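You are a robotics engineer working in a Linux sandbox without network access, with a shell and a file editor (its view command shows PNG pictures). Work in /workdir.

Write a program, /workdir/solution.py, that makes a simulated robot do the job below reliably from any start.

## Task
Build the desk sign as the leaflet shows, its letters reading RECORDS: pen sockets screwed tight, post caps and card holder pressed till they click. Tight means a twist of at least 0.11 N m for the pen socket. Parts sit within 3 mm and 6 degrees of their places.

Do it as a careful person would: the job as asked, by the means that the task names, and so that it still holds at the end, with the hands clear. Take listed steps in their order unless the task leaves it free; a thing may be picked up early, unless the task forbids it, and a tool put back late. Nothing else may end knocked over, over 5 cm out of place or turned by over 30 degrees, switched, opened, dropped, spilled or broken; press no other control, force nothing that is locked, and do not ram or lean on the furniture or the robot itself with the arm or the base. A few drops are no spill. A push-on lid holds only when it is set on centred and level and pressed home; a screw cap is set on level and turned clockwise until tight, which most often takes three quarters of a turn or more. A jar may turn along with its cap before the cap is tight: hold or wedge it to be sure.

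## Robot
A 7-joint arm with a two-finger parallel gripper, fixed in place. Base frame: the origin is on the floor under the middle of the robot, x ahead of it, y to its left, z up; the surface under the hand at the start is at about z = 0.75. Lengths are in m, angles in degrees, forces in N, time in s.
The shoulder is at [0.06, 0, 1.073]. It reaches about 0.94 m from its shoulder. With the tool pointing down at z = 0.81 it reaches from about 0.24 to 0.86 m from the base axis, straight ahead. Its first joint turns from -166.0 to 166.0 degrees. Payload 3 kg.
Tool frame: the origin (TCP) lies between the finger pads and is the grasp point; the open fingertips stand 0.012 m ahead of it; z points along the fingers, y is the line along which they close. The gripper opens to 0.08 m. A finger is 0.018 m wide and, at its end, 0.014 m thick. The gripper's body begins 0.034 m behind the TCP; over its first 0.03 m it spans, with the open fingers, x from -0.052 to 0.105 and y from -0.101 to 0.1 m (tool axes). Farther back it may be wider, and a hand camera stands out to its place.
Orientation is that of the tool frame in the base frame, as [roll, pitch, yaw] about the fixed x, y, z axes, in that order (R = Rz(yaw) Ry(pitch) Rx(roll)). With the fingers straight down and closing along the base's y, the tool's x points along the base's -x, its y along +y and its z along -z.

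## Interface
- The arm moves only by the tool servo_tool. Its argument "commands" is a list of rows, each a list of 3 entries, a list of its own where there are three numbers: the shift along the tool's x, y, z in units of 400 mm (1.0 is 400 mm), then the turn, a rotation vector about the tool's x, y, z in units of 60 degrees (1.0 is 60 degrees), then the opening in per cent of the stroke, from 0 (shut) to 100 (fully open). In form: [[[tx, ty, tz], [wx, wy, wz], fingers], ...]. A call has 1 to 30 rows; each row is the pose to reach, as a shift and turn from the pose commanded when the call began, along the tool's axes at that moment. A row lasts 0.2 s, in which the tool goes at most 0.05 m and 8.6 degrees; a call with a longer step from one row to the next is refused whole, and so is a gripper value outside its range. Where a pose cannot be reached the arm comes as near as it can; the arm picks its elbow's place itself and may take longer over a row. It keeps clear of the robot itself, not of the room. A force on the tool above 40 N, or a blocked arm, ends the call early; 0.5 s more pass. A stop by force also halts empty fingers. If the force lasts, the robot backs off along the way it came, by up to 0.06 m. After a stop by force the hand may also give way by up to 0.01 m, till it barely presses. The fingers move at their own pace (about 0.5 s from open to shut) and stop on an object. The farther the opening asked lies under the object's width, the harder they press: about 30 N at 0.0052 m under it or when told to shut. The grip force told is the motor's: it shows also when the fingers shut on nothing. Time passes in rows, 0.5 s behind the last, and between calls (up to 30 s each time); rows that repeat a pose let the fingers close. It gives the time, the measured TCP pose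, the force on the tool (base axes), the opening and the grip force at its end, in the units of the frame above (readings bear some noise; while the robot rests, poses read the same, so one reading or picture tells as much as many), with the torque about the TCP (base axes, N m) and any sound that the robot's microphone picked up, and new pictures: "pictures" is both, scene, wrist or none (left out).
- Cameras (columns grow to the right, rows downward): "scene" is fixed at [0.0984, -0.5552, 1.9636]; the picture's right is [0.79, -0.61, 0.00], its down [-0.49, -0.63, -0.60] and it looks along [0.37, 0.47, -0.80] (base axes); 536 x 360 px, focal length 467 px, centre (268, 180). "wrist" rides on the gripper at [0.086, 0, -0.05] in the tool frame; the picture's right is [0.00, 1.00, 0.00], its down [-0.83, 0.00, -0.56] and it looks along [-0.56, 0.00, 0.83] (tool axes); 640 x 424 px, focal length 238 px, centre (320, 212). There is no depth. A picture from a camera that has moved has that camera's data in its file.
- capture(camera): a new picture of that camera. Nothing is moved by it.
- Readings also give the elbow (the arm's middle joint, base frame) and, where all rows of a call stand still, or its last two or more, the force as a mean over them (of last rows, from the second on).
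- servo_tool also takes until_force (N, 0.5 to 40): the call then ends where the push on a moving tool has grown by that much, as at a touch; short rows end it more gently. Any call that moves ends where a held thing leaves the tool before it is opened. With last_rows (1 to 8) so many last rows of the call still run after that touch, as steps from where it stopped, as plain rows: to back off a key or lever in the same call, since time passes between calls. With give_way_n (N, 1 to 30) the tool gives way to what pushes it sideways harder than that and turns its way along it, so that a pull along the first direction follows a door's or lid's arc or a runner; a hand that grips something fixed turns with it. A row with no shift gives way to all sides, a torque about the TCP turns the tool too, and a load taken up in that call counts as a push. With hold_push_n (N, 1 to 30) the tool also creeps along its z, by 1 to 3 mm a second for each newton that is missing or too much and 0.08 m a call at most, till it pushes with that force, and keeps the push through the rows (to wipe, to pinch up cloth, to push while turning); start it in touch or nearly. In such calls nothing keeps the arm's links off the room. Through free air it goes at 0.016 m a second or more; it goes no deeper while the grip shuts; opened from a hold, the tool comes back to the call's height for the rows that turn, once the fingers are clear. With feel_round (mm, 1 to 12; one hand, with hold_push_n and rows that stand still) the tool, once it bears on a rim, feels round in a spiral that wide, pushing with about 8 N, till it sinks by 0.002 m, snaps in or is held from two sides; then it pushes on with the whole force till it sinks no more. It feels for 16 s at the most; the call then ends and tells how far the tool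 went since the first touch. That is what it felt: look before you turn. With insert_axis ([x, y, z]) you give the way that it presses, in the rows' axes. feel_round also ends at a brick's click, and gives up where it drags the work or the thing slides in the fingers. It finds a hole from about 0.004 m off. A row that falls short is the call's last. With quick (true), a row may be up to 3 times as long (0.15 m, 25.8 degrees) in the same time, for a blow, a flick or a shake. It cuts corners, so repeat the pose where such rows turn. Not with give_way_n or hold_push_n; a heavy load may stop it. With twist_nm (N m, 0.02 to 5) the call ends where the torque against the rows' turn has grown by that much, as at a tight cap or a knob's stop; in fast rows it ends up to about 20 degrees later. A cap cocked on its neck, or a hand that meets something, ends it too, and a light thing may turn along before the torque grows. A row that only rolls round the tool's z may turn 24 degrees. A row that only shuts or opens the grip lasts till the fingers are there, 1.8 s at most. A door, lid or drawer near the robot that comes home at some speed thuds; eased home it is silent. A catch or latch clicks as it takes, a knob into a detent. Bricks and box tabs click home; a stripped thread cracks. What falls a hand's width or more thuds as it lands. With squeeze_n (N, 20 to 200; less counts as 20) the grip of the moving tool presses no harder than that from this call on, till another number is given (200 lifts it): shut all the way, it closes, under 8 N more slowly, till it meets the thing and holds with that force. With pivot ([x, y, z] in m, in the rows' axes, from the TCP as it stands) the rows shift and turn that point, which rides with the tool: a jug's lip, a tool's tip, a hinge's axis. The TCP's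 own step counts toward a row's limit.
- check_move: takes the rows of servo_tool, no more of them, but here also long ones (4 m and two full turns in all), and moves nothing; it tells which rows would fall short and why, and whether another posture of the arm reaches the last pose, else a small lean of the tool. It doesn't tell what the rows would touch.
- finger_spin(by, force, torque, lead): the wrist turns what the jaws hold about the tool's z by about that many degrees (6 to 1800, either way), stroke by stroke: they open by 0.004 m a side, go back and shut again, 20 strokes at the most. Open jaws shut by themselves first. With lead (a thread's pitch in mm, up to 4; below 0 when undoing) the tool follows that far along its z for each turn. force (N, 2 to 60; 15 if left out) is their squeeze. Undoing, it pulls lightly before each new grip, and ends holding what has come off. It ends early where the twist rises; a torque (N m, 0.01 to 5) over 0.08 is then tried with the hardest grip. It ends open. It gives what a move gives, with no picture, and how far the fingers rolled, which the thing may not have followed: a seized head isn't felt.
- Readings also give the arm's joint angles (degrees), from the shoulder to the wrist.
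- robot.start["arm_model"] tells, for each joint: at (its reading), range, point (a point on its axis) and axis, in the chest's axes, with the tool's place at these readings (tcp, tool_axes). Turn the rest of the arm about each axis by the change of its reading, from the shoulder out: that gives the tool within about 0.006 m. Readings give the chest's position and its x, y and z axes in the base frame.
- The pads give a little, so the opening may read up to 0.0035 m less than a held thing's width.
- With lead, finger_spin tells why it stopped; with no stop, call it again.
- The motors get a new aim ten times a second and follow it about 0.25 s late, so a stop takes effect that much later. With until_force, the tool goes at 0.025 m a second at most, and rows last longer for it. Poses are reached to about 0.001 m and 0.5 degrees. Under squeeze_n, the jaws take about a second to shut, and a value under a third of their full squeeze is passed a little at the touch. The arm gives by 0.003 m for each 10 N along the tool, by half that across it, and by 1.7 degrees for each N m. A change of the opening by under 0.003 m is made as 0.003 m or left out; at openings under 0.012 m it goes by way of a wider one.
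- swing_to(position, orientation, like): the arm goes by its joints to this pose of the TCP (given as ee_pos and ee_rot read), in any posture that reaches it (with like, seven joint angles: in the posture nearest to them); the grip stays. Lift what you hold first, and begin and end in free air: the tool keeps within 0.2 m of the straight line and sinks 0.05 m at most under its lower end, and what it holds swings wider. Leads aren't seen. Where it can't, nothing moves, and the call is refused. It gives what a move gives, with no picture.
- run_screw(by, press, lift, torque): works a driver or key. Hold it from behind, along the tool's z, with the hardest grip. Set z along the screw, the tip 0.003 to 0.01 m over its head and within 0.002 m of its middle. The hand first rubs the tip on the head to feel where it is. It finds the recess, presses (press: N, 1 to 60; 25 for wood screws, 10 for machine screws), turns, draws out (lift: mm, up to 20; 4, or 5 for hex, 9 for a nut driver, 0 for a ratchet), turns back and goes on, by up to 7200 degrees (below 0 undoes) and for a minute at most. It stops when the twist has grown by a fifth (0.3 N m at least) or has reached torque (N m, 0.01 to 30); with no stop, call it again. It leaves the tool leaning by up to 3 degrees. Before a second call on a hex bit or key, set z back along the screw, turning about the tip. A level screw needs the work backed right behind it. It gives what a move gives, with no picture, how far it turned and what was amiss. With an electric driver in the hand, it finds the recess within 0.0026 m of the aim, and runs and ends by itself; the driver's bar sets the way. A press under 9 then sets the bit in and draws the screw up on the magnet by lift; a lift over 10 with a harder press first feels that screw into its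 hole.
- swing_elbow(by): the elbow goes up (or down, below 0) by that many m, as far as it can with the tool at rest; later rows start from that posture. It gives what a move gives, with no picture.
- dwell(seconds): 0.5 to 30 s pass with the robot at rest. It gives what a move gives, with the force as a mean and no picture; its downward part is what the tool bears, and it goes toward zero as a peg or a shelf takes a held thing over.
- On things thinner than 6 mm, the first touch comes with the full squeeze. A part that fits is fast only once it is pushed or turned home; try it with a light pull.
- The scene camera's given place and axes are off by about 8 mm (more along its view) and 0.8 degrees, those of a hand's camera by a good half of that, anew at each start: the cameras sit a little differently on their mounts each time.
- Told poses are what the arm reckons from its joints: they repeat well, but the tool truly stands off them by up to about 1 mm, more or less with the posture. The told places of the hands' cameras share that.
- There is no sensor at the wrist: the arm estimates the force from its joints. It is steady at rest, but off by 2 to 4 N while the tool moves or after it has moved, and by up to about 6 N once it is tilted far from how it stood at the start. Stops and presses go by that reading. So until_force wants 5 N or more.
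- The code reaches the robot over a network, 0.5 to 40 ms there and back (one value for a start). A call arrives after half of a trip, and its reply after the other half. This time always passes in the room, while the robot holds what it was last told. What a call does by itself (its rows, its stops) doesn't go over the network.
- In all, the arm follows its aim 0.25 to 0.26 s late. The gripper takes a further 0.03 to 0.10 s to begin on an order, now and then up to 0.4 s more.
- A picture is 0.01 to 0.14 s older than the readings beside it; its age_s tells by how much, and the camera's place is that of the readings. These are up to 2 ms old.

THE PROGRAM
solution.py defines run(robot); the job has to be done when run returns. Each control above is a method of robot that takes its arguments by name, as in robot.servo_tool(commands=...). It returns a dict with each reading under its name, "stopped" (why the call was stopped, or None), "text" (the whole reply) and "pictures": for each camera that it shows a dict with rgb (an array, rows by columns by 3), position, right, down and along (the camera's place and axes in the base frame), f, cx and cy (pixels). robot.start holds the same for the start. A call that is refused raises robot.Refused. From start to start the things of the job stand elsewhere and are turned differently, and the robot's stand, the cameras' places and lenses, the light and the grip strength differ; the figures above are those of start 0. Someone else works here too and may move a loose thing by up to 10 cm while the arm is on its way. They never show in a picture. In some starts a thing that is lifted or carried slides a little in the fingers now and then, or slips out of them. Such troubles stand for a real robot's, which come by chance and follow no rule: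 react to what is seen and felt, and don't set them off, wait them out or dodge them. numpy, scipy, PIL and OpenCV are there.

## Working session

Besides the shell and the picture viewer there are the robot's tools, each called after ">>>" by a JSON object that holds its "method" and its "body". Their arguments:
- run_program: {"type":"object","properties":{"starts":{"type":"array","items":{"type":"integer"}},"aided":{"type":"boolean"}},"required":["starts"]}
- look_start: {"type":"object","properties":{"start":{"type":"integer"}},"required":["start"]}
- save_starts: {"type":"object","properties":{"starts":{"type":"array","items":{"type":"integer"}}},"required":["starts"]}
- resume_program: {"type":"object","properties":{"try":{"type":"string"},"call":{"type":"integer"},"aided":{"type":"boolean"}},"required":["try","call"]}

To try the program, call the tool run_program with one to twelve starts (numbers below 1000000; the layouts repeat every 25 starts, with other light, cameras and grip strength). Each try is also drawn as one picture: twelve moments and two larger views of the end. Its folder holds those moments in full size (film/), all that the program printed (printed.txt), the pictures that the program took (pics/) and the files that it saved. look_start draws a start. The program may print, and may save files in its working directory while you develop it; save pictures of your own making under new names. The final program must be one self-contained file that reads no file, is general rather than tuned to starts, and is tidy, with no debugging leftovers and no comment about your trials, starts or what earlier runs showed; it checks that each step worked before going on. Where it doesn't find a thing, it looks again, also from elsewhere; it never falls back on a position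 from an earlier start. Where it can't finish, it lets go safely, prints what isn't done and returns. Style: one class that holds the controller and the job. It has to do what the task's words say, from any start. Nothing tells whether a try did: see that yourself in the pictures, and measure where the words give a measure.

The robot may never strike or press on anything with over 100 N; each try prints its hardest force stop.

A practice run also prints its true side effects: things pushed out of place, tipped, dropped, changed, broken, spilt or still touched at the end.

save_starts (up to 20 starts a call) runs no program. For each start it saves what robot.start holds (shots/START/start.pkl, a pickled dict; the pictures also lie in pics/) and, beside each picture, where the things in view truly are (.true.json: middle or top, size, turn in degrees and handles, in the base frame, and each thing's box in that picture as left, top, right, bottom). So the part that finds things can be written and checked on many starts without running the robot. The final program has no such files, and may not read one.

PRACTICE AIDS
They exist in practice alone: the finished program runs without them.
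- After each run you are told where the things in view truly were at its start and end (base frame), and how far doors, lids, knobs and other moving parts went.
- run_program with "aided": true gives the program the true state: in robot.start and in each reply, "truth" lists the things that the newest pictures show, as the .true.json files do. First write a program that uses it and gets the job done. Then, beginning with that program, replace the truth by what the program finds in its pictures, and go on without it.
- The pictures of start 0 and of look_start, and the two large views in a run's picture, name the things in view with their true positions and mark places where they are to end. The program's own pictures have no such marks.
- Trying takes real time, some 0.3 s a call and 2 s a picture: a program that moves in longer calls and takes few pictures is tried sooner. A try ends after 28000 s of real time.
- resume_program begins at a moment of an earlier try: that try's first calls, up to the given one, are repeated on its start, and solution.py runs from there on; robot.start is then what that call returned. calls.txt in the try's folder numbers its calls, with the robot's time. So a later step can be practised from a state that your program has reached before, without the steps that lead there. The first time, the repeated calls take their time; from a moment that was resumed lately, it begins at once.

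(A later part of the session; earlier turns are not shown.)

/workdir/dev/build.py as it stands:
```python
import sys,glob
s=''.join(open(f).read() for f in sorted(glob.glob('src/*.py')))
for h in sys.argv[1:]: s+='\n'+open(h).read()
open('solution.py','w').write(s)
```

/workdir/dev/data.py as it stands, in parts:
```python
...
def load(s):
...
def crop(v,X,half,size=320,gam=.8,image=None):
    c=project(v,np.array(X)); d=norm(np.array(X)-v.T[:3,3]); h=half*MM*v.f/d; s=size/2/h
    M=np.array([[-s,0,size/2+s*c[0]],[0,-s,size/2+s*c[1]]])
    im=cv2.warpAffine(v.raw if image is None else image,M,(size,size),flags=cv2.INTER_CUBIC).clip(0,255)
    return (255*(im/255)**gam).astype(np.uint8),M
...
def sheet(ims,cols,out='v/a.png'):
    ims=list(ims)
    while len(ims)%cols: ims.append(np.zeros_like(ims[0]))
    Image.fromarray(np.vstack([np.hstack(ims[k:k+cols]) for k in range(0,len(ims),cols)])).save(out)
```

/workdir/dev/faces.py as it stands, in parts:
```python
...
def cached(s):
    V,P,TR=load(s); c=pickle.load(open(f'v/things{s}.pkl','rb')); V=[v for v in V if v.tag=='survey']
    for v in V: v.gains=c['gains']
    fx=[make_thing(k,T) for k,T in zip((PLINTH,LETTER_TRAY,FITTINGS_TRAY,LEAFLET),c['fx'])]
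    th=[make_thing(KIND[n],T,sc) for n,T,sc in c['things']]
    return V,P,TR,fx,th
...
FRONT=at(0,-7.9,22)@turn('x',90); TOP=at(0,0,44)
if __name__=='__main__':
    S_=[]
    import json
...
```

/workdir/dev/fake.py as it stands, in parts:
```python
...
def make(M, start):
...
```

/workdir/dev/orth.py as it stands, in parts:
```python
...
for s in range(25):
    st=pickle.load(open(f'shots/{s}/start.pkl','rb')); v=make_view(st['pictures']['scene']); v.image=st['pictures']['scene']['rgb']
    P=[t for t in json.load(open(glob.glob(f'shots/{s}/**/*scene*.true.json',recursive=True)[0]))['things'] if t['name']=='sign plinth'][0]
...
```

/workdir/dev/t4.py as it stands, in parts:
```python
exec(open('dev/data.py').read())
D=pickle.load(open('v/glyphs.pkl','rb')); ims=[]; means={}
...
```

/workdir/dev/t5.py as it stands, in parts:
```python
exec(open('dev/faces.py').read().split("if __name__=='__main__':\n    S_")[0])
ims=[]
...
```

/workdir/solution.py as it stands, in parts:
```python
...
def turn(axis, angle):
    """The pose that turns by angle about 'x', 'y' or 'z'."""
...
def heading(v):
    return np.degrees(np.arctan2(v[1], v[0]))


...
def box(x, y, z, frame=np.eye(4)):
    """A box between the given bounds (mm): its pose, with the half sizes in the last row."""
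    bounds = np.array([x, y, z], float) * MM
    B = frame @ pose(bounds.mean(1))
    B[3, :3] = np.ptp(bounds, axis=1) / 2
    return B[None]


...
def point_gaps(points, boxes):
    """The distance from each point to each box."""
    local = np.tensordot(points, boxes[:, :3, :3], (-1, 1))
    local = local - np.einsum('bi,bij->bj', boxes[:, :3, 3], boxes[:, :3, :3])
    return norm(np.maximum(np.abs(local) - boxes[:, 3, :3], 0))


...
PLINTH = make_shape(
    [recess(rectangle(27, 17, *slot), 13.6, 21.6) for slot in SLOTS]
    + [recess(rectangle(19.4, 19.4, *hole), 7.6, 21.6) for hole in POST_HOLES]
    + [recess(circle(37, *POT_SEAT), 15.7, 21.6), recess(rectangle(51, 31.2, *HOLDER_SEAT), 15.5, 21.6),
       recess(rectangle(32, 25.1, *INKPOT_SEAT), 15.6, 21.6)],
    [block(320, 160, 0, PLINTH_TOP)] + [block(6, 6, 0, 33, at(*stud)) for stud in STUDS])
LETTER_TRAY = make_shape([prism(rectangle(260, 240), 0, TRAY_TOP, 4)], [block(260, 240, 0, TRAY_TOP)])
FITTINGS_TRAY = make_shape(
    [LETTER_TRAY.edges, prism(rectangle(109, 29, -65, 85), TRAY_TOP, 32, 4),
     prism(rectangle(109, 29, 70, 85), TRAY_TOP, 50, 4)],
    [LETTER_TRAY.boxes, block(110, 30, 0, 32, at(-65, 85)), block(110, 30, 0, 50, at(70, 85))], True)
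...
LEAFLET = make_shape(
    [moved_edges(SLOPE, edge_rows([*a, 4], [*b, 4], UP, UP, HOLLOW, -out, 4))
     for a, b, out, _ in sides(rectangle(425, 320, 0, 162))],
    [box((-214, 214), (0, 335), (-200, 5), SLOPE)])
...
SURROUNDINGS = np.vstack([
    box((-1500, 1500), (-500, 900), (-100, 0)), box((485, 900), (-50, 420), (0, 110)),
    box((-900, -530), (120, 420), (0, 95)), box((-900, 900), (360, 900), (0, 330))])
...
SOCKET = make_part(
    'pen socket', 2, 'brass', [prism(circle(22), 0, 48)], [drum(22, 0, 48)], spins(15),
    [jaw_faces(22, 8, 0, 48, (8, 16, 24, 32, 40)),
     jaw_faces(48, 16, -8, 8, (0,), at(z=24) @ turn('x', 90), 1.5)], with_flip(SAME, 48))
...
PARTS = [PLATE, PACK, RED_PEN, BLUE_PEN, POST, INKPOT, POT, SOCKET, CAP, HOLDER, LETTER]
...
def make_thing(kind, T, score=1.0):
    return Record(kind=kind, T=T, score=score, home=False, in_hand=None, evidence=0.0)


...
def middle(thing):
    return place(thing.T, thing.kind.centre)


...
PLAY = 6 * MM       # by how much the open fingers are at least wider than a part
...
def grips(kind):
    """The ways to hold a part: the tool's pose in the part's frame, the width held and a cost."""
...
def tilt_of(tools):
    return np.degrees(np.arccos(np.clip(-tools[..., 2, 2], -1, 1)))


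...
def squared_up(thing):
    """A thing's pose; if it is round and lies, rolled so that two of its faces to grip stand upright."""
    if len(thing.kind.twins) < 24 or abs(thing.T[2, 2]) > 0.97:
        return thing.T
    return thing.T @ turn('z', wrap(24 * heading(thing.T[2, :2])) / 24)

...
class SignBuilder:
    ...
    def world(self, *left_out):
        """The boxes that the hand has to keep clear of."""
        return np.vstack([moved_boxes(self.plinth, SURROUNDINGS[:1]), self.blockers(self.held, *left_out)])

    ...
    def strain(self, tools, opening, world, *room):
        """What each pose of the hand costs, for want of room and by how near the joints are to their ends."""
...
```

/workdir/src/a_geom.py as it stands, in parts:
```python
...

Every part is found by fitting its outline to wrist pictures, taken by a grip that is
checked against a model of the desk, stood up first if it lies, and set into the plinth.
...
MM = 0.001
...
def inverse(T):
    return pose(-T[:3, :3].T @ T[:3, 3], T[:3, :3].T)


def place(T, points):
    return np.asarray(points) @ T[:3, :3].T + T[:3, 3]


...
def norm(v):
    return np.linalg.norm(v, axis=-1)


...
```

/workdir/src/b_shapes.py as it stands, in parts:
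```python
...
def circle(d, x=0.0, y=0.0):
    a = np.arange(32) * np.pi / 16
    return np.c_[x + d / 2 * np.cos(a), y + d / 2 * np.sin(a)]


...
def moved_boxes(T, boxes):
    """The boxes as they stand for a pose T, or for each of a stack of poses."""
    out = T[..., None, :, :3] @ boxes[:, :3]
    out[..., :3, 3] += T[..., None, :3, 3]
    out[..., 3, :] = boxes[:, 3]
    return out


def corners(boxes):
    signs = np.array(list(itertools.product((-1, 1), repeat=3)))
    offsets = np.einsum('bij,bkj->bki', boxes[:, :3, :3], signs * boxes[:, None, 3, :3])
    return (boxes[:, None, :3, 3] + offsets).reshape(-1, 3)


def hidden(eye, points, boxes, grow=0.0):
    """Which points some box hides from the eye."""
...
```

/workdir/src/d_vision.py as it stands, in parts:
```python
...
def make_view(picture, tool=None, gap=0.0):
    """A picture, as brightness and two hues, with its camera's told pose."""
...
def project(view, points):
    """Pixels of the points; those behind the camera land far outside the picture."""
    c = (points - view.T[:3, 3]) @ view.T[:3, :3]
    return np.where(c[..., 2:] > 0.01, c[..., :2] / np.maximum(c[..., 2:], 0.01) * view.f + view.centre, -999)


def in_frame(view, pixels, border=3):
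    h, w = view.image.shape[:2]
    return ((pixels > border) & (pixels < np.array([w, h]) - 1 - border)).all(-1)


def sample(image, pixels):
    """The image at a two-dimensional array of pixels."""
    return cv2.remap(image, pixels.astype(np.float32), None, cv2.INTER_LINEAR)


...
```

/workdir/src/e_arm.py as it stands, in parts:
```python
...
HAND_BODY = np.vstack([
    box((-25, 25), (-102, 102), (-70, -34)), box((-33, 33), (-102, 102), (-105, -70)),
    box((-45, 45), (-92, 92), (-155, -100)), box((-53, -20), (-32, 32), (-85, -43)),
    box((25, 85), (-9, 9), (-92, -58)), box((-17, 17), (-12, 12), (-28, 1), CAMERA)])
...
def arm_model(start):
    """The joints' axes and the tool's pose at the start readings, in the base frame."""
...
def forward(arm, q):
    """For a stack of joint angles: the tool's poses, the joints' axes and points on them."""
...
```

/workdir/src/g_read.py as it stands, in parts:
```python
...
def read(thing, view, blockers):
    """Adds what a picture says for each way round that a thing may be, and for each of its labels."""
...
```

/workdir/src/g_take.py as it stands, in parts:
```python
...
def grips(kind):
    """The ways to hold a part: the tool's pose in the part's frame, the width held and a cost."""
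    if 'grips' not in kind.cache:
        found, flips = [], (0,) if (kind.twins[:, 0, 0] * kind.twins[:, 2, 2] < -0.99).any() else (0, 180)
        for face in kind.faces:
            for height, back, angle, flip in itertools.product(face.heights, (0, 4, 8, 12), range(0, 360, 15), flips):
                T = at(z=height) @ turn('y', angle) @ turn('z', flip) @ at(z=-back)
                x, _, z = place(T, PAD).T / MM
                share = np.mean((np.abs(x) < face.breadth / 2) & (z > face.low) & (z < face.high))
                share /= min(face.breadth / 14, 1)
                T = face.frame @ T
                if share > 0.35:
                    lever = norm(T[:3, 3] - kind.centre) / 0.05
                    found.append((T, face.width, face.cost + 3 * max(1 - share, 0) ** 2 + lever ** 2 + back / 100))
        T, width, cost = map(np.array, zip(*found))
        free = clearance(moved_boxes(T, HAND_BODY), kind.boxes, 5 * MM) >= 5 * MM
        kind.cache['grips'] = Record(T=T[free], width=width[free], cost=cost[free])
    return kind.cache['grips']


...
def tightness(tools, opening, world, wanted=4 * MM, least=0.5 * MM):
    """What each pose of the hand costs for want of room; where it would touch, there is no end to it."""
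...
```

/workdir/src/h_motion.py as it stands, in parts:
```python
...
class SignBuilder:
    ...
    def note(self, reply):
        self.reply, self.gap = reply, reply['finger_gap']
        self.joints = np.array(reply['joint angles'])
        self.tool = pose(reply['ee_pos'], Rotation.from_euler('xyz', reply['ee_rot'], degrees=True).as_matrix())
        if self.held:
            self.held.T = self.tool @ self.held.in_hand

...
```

```bash
cd /workdir; python - <<'E'
s=open('src/g_take.py').read()
s=s.replace('''        found, flips = [], (0,) if (kind.twins[:, 0, 0] * kind.twins[:, 2, 2] < -0.99).any() else (0, 180)
        for face in kind.faces:
''','''        found = []
        for face in kind.faces:
            halves = (inverse(face.frame) @ kind.twins @ face.frame)[:, 1, 1]
            flips = (0,) if halves.min() < -0.99 else (0, 180)
''')
open('src/g_take.py','w').write(s)
E
python dev/build.py dev/hook.py; export OMP_NUM_THREADS=1; python dev/t6.py 0 1 2 3 4 5 6 7 8 9 10 11 13 14 15 17 18 19 20 21 23 24 > v/o1; grep -c . v/o1; grep "no room" v/o1 | sort -u -k1,1n -k9 | cut -c1-120; grep -E "socket cost" v/o1 | cut -c1-90
cat > dev/t7.py <<'E'
exec(open('dev/faces.py').read().split("if __name__=='__main__':\n    S_")[0])
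ims=[]
for s in (13,14,18,21,23,24):
    V,P,TR,fx,th=cached(s)
    for (x0,x1),eye in (((-800,-350),(-450,200)),((300,750),(450,200))):
        x,y=np.meshgrid(np.arange(x0,x1,1.5),np.arange(450,-100,-1.5)); X=place(P,np.dstack([x,y,0*x])*MM)
        vs=sorted(V,key=lambda v:norm(place(inverse(P),v.T[:3,3])[:2]/MM-eye)); im=np.zeros(X.shape,np.uint8)
        for v in vs[:4][::-1]:
            px=project(v,X); ok=in_frame(v,px)&~hidden(v.T[:3,3],X.reshape(-1,3),v.fingers,.002).reshape(x.shape); im[ok]=sample(v.rgb,px)[ok]
        for g in range(-800,801,100):
            cv2.line(im,(int((g-x0)/1.5),0),(int((g-x0)/1.5),999),(0,255,255),1); cv2.line(im,(0,int((450-g)/1.5)),(999,int((450-g)/1.5)),(0,255,255),1)
        e=place(inverse(P),vs[0].T[:3,3])/MM; cv2.circle(im,(int((e[0]-x0)/1.5),int((450-e[1])/1.5)),4,(255,0,255),-1)
        cv2.putText(im,f'{s} x0={x0} top=450 z={e[2]:.0f}',(2,12),0,.45,(255,255,0)); ims.append(im)
sheet(ims,6)
E
python dev/t7.py
```

```text
481
0 the hand has no room to move the pen socket (260.5 199.6 10.8 | 90.0 0.0 100.7)
0 the hand has no room to move the pen socket (290.0 170.0 10.8 | 90.0 -0.0 116.6)
0 the hand has no room to move the pen socket (290.0 170.0 10.8 | 90.0 0.0 116.6)
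0 the hand has no room to move the post cap (-439.7 154.4 -1.4 | 8.7 -7.0 102.6)
1 the hand has no room to move the pen socket (271.1 145.4 10.8 | 90.0 0.0 156.1)
2 the hand has no room to move the pen socket (290.5 148.9 11.2 | 90.0 -0.0 113.2)
2 the hand has no room to move the pen socket (290.5 148.9 11.2 | 90.0 0.0 113.2)
2 the hand has no room to move the pen socket (320.3 12.5 24.2 | 90.0 -0.0 151.8)
2 the hand has no room to move the pen socket (320.3 12.5 24.2 | 90.0 0.0 151.8)
2 the hand has no room to move the post cap (-337.4 145.3 0.0 | -0.0 -0.0 115.4)
4 the hand has no room to move the post cap (-369.6 174.7 12.3 | 90.0 0.0 -34.2)
5 the hand has no room to move the card holder (215.9 -130.2 14.1 | 90.0 0.0 -4.9)
5 the hand has no room to move the pen socket (229.8 150.9 10.6 | 90.0 -0.0 -171.0)
7 the hand has no room to move the letter (-67.5 -4.8 11.0 | 85.6 -27.6 89.8)
7 the hand has no room to move the pen socket (221.9 23.6 23.8 | 90.0 -0.0 -168.6)
7 the hand has no room to move the pen socket (221.9 23.6 23.8 | 90.0 0.0 -168.6)
7 the hand has no room to move the pen socket (242.9 52.9 23.9 | 90.0 0.0 101.3)
8 the hand has no room to move the card holder (275.4 -1.0 46.7 | 180.0 0.0 -149.4)
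8 the hand has no room to move the pen socket (287.1 191.9 11.3 | 90.0 -0.0 98.2)
8 the hand has no room to move the pen socket (287.1 191.9 11.3 | 90.0 0.0 98.2)
9 the hand has no room to move the letter (-249.6 153.3 7.3 | 90.0 -0.0 166.5)
9 the hand has no room to move the pen socket (247.4 195.3 10.3 | 90.0 0.0 111.7)
9 the hand has no room to move the post cap (-435.3 160.1 -0.3 | -0.0 -0.0 175.0)
10 the hand has no room to move the letter (-72.3 -1.5 9.4 | 79.2 -35.2 89.9)
10 the hand has no room to move the pen socket (263.0 172.6 11.1 | 90.0 0.0 -148.4)
11 the hand has no room to move the pen socket (407.6 67.7 24.5 | 90.0 0.0 91.4)
13 the hand has no room to move the pen socket (219.4 165.5 11.1 | 90.0 0.0 150.5)
15 the hand has no room to move the pen socket (204.6 181.0 10.6 | 90.0 -0.0 131.3)
15 the hand has no room to move the pen socket (204.6 181.0 10.6 | 90.0 0.0 131.3)
15 the hand has no room to move the pen socket (334.8 183.3 10.4 | 90.0 -0.0 -148.9)
15 the hand has no room to move the pen socket (334.8 183.3 10.4 | 90.0 0.0 -148.9)
17 the hand has no room to move the letter (-287.9 165.1 -0.7 | -0.0 0.0 -158.2)
17 the hand has no room to move the pen socket (398.7 161.8 10.3 | 90.0 0.0 -144.0)
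17 the hand has no room to move the post cap (-406.7 157.3 -0.3 | -0.0 -0.0 108.0)
18 the hand has no room to move the pen socket (420.7 154.5 11.0 | 90.0 0.0 -178.5)
18 the hand has no room to move the post cap (-329.8 160.7 -0.0 | -0.0 -0.0 136.0)
19 the hand has no room to move the pen socket (209.8 184.7 10.8 | 90.0 0.0 102.3)
19 the hand has no room to move the pen socket (375.0 48.8 23.7 | 90.0 0.0 -109.6)
20 the hand has no room to move the pen socket (230.1 166.9 10.7 | 90.0 -0.0 97.1)
20 the hand has no room to move the pen socket (405.7 186.3 10.7 | 90.0 0.0 -129.6)
21 the hand has no room to move the pen socket (258.2 154.9 10.7 | 90.0 -0.0 -104.3)
21 the hand has no room to move the pen socket (258.2 154.9 10.7 | 90.0 0.0 -104.3)
21 the hand has no room to move the pen socket (295.6 206.0 10.4 | 90.0 0.0 101.0)
23 the hand has no room to move the pen socket (284.4 169.2 10.5 | 90.0 -0.0 -100.6)
23 the hand has no room to move the pen socket (284.4 169.2 10.5 | 90.0 0.0 -100.6)
23 the hand has no room to move the pen socket (284.4 181.3 10.8 | 90.0 -0.0 151.4)
24 the hand has no room to move the pen socket (349.1 220.5 10.9 | 90.0 -0.0 -66.6)
24 the hand has no room to move the pen socket (404.3 25.9 24.6 | 90.0 -0.0 142.3)
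1 pen socket cost 12.6 w 48 aside (282.9 46.3 32.1 | -180.0 0.0 82.7) in part (0.0 8.0 24.
3 pen socket cost 10.4 w 22 aside (240.2 25.5 31.4 | -180.0 0.0 -90.3) in part (0.0 8.0 8.
3 pen socket cost 12.8 w 48 aside (330.4 7.9 36.4 | 180.0 0.0 -83.6) in part (0.0 12.0 24.
4 pen socket cost 12.2 w 48 aside (260.6 23.3 32.0 | 180.0 -0.0 -113.3) in part (0.0 8.0 2
4 pen socket cost 12.5 w 22 aside (314.2 207.8 18.7 | 180.0 -0.0 10.3) in part (0.0 8.0 32
5 pen socket cost 10.3 w 22 aside (209.8 19.3 32.1 | -180.0 0.0 -136.1) in part (0.0 8.0 2
6 pen socket cost 10.4 w 22 aside (290.7 192.8 18.7 | -180.0 0.0 -60.9) in part (0.0 8.0 2
6 pen socket cost 10.2 w 22 aside (402.1 186.3 21.2 | 180.0 30.0 157.8) in part (0.0 10.4 
8 pen socket cost 10.3 w 22 aside (350.6 11.1 33.1 | -180.0 -0.0 -109.1) in part (0.0 8.0 
9 pen socket cost 12.3 w 48 aside (310.5 23.5 30.7 | 180.0 -15.0 122.3) in part (-2.1 7.7 
11 pen socket cost 10.3 w 22 aside (279.5 15.5 32.2 | -180.0 0.0 -108.1) in part (0.0 8.0 
13 pen socket cost 14.5 w 48 aside (307.9 44.9 35.1 | 180.0 -30.0 116.2) in part (-6.0 10.
14 pen socket cost 11.2 w 22 aside (356.9 10.2 31.6 | 180.0 -15.0 57.1) in part (0.0 7.7 2
14 pen socket cost 14.7 w 48 aside (234.5 51.3 35.1 | -180.0 -15.0 59.8) in part (3.1 11.6
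17 pen socket cost 12.1 w 22 aside (293.3 157.6 18.4 | -180.0 -0.0 -89.9) in part (0.0 8.0
18 pen socket cost 10.3 w 22 aside (219.7 21.6 31.4 | -180.0 -0.0 -86.7) in part (0.0 8.0 <sys>:0: UserWarning: Gimbal lock detected. Setting third angle to zero since it is not possible to uniquely determine all angles.
```

View /workdir/v/a.png

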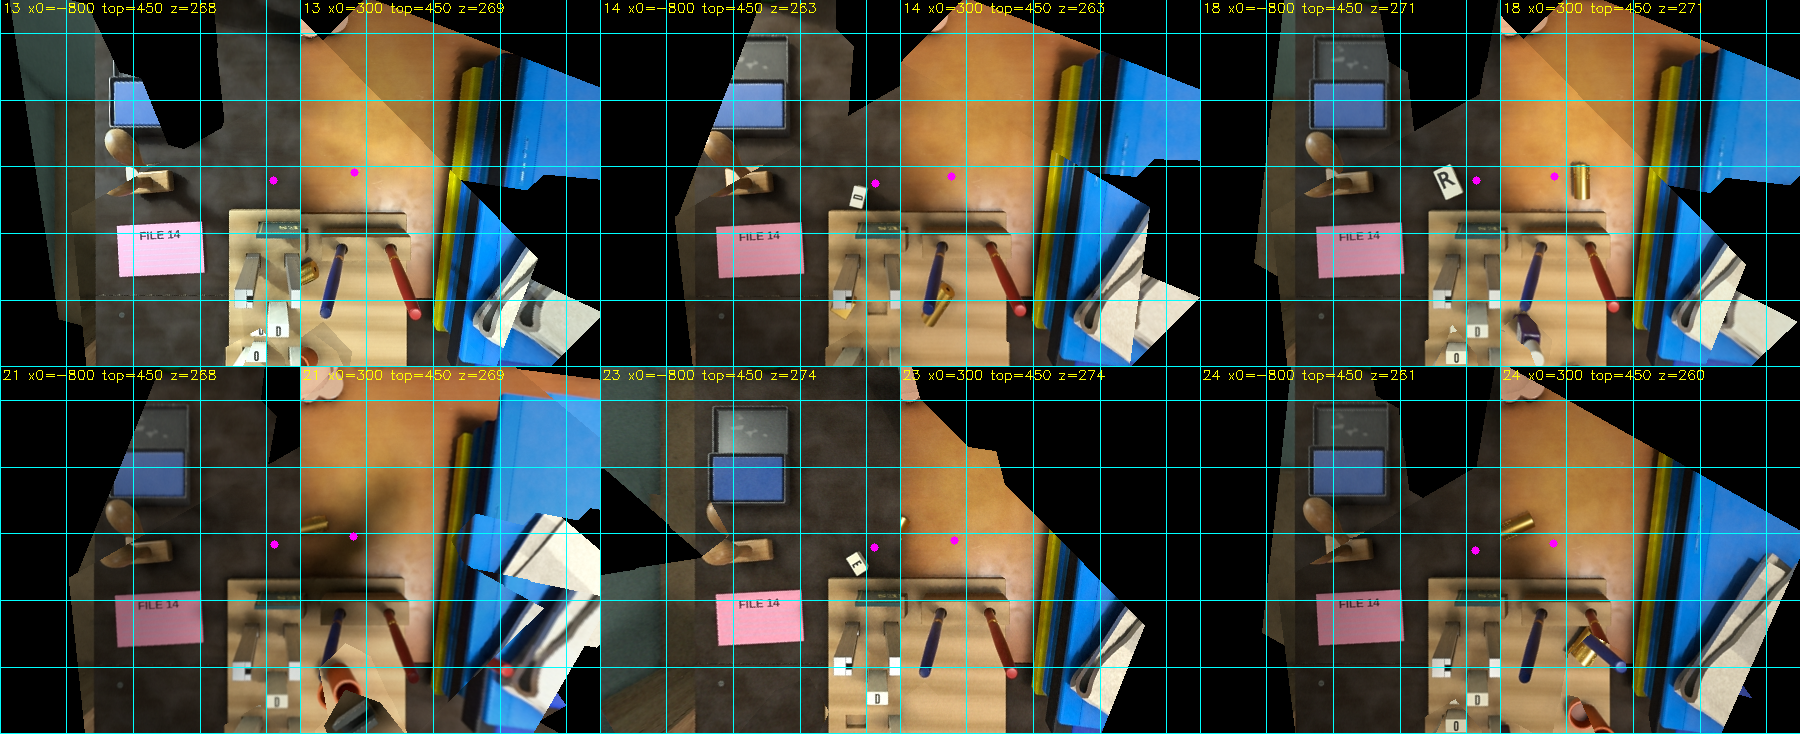

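```bash
cd /workdir; cat > dev/t8.py <<'E'
import sys,time,pickle,warnings; warnings.simplefilter('ignore')
exec(open('solution.py').read())
import types; M=types.SimpleNamespace(**globals()); exec(open('dev/fake.py').read())
KIND={k.name:k for k in PARTS}
SURROUNDINGS[1]=box((497,900),(-50,420),(0,110))[0]; SURROUNDINGS[2]=box((-900,-535),(155,420),(0,95))[0]
for s in map(int,sys.argv[1:]):
    B=SignBuilder(make(M,s)); c=pickle.load(open(f'v/things{s}.pkl','rb')); P=B.plinth=c['P']
    B.fixtures=[make_thing(k,T) for k,T in zip((PLINTH,LETTER_TRAY,FITTINGS_TRAY,LEAFLET),c['fx'])]; B.things=[make_thing(KIND[n],T,sc) for n,T,sc in c['things']]
    for t in B.things:
        if t.kind is not SOCKET: continue
        T=squared_up(t); g=grips(SOCKET); W=B.world(t); W=W[point_gaps(T[:3,3],W)<.35]; out=[]
        for skew in (0,15,30):
          for lean in (0.05,.3,.55):
            best=np.inf
            for sg in ((1,-1) if skew else (1,)):
                tools=(T@SOCKET.twins[:,None]@g.T); w=np.broadcast_to(g.width,tools.shape[:2]); gc=np.broadcast_to(g.cost,tools.shape[:2]); l=abs(tools[...,2,1])
                ok=(tilt_of(tools)<65)&(l<lean)&(l>=lean-.25)&(abs(place(inverse(T),tools[...,:3,3])[...,2]-24)<(30,12,5)[skew//15]); tools,w,gc=tools[ok],w[ok],gc[ok]
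                tools[:,:3,:3]=turn('z',sg*skew)[:3,:3]@tools[:,:3,:3]
                for width in np.unique(w):
                    if width>.03 and skew>15: continue
                    m=w==width; a=np.radians(skew); c_=B.strain(tools[m],(width+.018*np.sin(a))/np.cos(a)+PLAY,W)
                    best=min(best,(c_+gc[m]+(tilt_of(tools[m])/45)**2).min())
            out.append(best)
        print(s,'%4.0f %4.0f %3.0f ax %4.0f'%(*place(inverse(P),middle(t))/MM,heading((inverse(P)@T)[:3,2])%180),' | '.join(' '.join('%4.1f'%o for o in out[k:k+3]) for k in (0,3,6)),flush=True)
E
export OMP_NUM_THREADS=1; (python dev/t8.py 0 1 2 3 4 5 6 7 8 9 10 > v/o1 &  python dev/t8.py 11 13 14 15 17 18 19 20 21 23 24 > v/o2; wait); cat v/o1 v/o2
```

```text
0  311  181  11 ax   27  inf  inf  inf |  inf  inf  inf |  inf  inf  inf
0  284  204  11 ax   11  inf  inf  inf |  inf  inf  inf |  inf  inf  inf
1  283   46  24 ax  173  2.3  inf  inf |  inf  inf  inf |  inf  inf  inf
1  281  167  11 ax   66  inf  inf  inf |  inf  inf  inf |  inf  inf  inf
2  332   34  24 ax   62  inf  inf  inf |  inf  inf  inf |  inf  inf  inf
2  313  158  11 ax   23  inf  inf  inf |  inf  inf  inf |  inf  inf  inf
3  330    8  24 ax    6  3.0  inf  inf |  inf  inf  inf |  inf  inf  inf
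3  240   42  23 ax   90  0.5  1.7  inf |  inf  inf  inf |  inf  inf  inf
4  261   23  24 ax  157  1.9  4.9  inf |  inf  inf  inf |  inf  inf  inf
4  306  206  11 ax   10  2.6  inf  inf |  inf  inf  inf |  inf  inf  inf
5  210   19  24 ax   44  0.4  1.0  inf |  inf  inf  inf |  inf  inf  inf
5  226  175  11 ax   99  inf  inf  inf |  inf  inf  inf |  inf  inf  inf
6  291  193  11 ax  119  0.4  2.3  inf |  inf  inf  inf |  inf  inf  inf
6  422  178  11 ax  158  4.4  inf  inf |  inf  inf  inf |  inf  inf  inf
7  266   58  24 ax   11  inf  4.3  inf |  inf  inf  inf |  inf  inf  inf
7  217   47  24 ax  101  inf  inf  inf |  inf  inf  inf |  inf  inf  inf
8  351   11  25 ax   71  0.4  1.8  inf |  inf  inf  inf |  inf  inf  inf
8  311  195  11 ax    8  inf  inf  inf |  inf  inf  inf |  inf  inf  inf
9  309   25  23 ax   32  2.4  2.2  inf |  inf  inf  inf |  inf  inf  inf
9  270  204  10 ax   22  inf  inf  inf |  inf  inf  inf |  inf  inf  inf
10  250  193  11 ax  122  inf  inf  inf |  inf  inf  inf |  inf  inf  inf
11  279   15  24 ax   72  0.4  1.6  inf |  inf  inf  inf |  inf  inf  inf
11  432   68  24 ax    1  inf  inf  inf |  inf  inf  inf |  inf  inf  inf
13  305   50  25 ax   26  4.6  1.7  inf |  inf  inf  inf |  inf  inf  inf
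13  231  186  11 ax   61  inf  inf  inf |  inf  inf  inf |  inf  inf  inf
14  358   12  24 ax   57  1.2  1.6  inf |  inf  inf  inf |  inf  inf  inf
14  236   54  23 ax  150  4.8  inf  inf |  inf  inf  inf |  inf  inf  inf
15  322  204  10 ax  121  inf  inf  inf |  inf  inf  inf |  inf  inf  inf
15  223  197  11 ax   41  inf  inf  inf |  inf  inf  inf |  inf  inf  inf
17  385  181  10 ax  126  inf  inf  inf |  inf  inf  inf |  inf  inf  inf
17  293  166  10 ax   90  2.2  3.0  inf |  inf  inf  inf |  inf  inf  inf
18  420  179  11 ax   91  inf  inf  inf |  inf  inf  inf |  inf  inf  inf
18  220   14  23 ax   93  0.4  1.7  inf |  inf  inf  inf |  inf  inf  inf
19  352   57  24 ax  160  inf  inf  inf |  inf  inf  inf |  inf  inf  inf
19  233  190  11 ax   12  inf  inf  inf |  inf  inf  inf |  inf  inf  inf
20  387  202  11 ax  140  inf  inf  inf |  inf  inf  inf |  inf  inf  inf
20  254  170  11 ax    7  inf  inf  inf |  inf  inf  inf |  inf  inf  inf
21  235  161  11 ax  166  inf  inf  inf |  inf  inf  inf |  inf  inf  inf
21  319  211  10 ax   11  inf  inf  inf |  inf  inf  inf |  inf  inf  inf
23  261  174  11 ax  169  inf  inf  inf |  inf  inf  inf |  inf  inf  inf
23  296  202  11 ax   61  inf  inf  inf |  inf  inf  inf |  inf  inf  inf
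24  419   45  25 ax   52  inf  5.8  inf |  inf  inf  inf |  inf  inf  inf
24  327  211  11 ax   23  inf  inf  inf |  inf  inf  inf |  inf  inf  inf
```

```bash
cd /workdir; python - <<'E'
s=open('dev/t8.py').read()
s=s.replace("[...,2]-24)","[...,2]/MM-24)").replace("best=np.inf","best=np.inf; geo=np.inf").replace("                    best=min(","                    if not m.any(): continue\n                    geo=min(geo,(tightness(tools[m],(width+.018*np.sin(a))/np.cos(a)+PLAY,W)+gc[m]+(tilt_of(tools[m])/45)**2).min())\n                    best=min(").replace("out.append(best)","out.append((best,geo))").replace("'%4.1f'%o for o","('%4.1f'%o[0] if o[0]<99 else '  ik' if o[1]<99 else '   -') for o").replace("ax %4.0f'%(","ax %4.0f'%(").replace("print(s,'","print(s,'r%.2f'%norm(middle(t)[:2]),'")
open('dev/t8.py','w').write(s)
E
export OMP_NUM_THREADS=1; (python dev/t8.py 0 1 2 3 4 5 6 7 8 9 10 > v/o1 &  python dev/t8.py 11 13 14 15 17 18 19 20 21 23 24 > v/o2; wait); cat v/o1 v/o2
```

```text
0 r0.85  311  181  11 ax   27   ik    -    - |  4.7    -    - |    -    -    -
0 r0.87  284  204  11 ax   11    -   ik    - |   ik   ik    - |    -   ik    -
1 r0.69  283   46  24 ax  173  2.3   ik    - |  5.2  7.1    - |    -    -    -
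1 r0.80  281  167  11 ax   66    -   ik    - |   ik  4.5    - |  2.3  4.4    -
2 r0.83  332   34  24 ax   62    -    -    - |   ik  5.9    - |  2.1    -    -
2 r0.93  313  158  11 ax   23   ik    -    - |   ik   ik    - |   ik   ik    -
3 r0.70  330    8  24 ax    6  3.0    -    - |  2.8    -    - |  4.6    -    -
3 r0.69  240   42  23 ax   90  0.5  1.7    - |  0.4  2.1    - |  1.4  3.7    -
4 r0.66  261   23  24 ax  157  1.9  4.9    - |  1.4  4.4    - |  0.6  3.7    -
4 r0.84  306  206  11 ax   10  2.6   ik    - |  2.2   ik    - |  2.2   ik    -
5 r0.75  210   19  24 ax   44  0.4  1.0    - |  0.4  1.2    - |  0.4  1.6    -
5 r0.90  226  175  11 ax   99    -    -    - |    -    -    - |    -    -    -
6 r0.81  291  193  11 ax  119  0.4  2.3    - |  0.4  2.9    - |  1.1   ik    -
6 r0.85  422  178  11 ax  158  4.4   ik    - |   ik   ik    - |    -   ik    -
7 r0.69  266   58  24 ax   11    -  4.3    - |    -  7.6    - |    -    -    -
7 r0.67  217   47  24 ax  101    -   ik    - |    -    -    - |  5.1  5.3    -
8 r0.75  351   11  25 ax   71  0.4  1.8    - |  0.4  1.7    - |  0.4  2.4    -
8 r0.88  311  195  11 ax    8   ik   ik    - |   ik   ik    - |   ik   ik    -
9 r0.68  309   25  23 ax   32  2.4  2.2    - |  4.2  2.7    - |  4.6  4.5    -
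9 r0.83  270  204  10 ax   22   ik    -    - |  5.0   ik    - |    -   ik    -
10 r0.92  250  193  11 ax  122   ik   ik    - |   ik   ik    - |    -    -    -
11 r0.66  279   15  24 ax   72  0.4  1.6    - |  0.4  1.9    - |  1.4  3.7    -
11 r0.78  432   68  24 ax    1    -    -    - |    -    -    - |    -    -    -
13 r0.77  305   50  25 ax   26  4.6  1.7    - |  3.0  1.8    - |    -  2.5    -
13 r0.87  231  186  11 ax   61    -    -    - |    -    -    - |    -    -    -
14 r0.74  358   12  24 ax   57  1.2  1.6    - |  0.4  1.7    - |  0.4  2.9    -
14 r0.73  236   54  23 ax  150  4.8    -    - |  2.7    -    - |    -    -    -
15 r0.94  322  204  10 ax  121   ik   ik    - |   ik   ik    - |   ik   ik    -
15 r0.90  223  197  11 ax   41    -    -    - |    -    -    - |   ik    -    -
17 r0.88  385  181  10 ax  126   ik    -    - |   ik   ik    - |   ik   ik    -
17 r0.83  293  166  10 ax   90  2.2  3.0    - |  1.7  4.6    - |   ik   ik    -
18 r0.94  420  179  11 ax   91    -    -    - |    -    -    - |    -    -    -
18 r0.70  220   14  23 ax   93  0.4  1.7    - |  0.4  1.7    - |  0.9  2.7    -
19 r0.82  352   57  24 ax  160    -    -    - |    -    -    - |    -    -    -
19 r0.89  233  190  11 ax   12    -   ik    - |    -    -    - |    -    -    -
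20 r0.88  387  202  11 ax  140   ik   ik    - |   ik   ik    - |   ik   ik    -
20 r0.80  254  170  11 ax    7    -   ik    - |    -    -    - |    -    -    -
21 r0.81  235  161  11 ax  166    -   ik    - |    -    -    - |    -    -    -
21 r0.88  319  211  10 ax   11   ik   ik    - |  4.5   ik    - |   ik   ik    -
23 r0.84  261  174  11 ax  169    -   ik    - |    -   ik    - |    -    -    -
23 r0.88  296  202  11 ax   61   ik   ik    - |   ik   ik    - |   ik   ik    -
24 r0.79  419   45  25 ax   52   ik  5.8    - |    -    -    - |    -    -    -
24 r0.90  327  211  11 ax   23   ik   ik    - |   ik   ik    - |   ik   ik    -
```

```bash
cd /workdir; cat > dev/t9.py <<'E'
exec(open('dev/data.py').read())
ims=[]
for s in range(25):
    st=pickle.load(open(f'shots/{s}/start.pkl','rb')); v=make_view(st['pictures']['scene']); arm=arm_model(st)
    T,axes,points=forward(arm,np.array([st['joint angles']])); T,axes,points=T[0],axes[0],points[0]
    if s==0: print(np.round(points,3),np.round(axes,2),np.round(T,3))
    c=project(v,T[:3,3]-.15*T[:3,2])
    if not in_frame(v,c,55): continue
    im,M=crop(v,T[:3,3]-.17*T[:3,2],230,460,image=v.rgb); 
    wrist,side,fore=points[4],axes[5],axes[4]
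    for p,r,col in [(wrist,.052,(255,0,0)),(wrist+.07*side,.052,(0,255,0)),(wrist-.07*side,.052,(0,0,255))]+[(T[:3,3]-b*T[:3,2],.048,(255,0,0)) for b in (.17,.22)]:
        cv2.circle(im,tuple(np.round(M@[*project(v,p),1]).astype(int).tolist()),int(r*v.f/((p-v.T[:3,3])@v.T[:3,2])*abs(M[0,0])),col,1)
    for B in moved_boxes(T,HAND_BODY):
        P=(np.c_[project(v,corners(B[None])),np.ones(8)]@M.T).astype(int)
        for i in range(8):
            for b in (1,2,4):
                if not i&b: cv2.line(im,tuple(P[i].tolist()),tuple(P[i|b].tolist()),(255,0,255),1)
    ims.append(cv2.putText(im[::-1,::-1].copy(),str(s),(2,14),0,.5,(255,255,0)))
print(len(ims)); sheet(ims[:8],4)
E
python dev/t9.py
```

```text
[[ 0.06   0.     1.073]
 [ 0.06   0.     1.073]
 [ 0.048 -0.018  1.389]
 [ 0.093  0.051  1.394]
 [ 0.3    0.365  1.28 ]
 [ 0.3    0.365  1.28 ]
 [ 0.348  0.438  1.173]] [[ 0.    0.    1.  ]
 [-0.83  0.55  0.  ]
 [-0.04 -0.06  1.  ]
 [-0.84  0.55 -0.  ]
 [ 0.48  0.73 -0.48]
 [-0.84  0.55 -0.  ]
 [-0.   -0.   -1.  ]] [[-1.000e+00 -1.000e-03 -1.000e-03  3.480e-01]
 [-1.000e-03  1.000e+00 -2.000e-03  4.380e-01]
 [ 1.000e-03 -2.000e-03 -1.000e+00  1.073e+00]
 [ 0.000e+00  0.000e+00  0.000e+00  1.000e+00]]
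9
```

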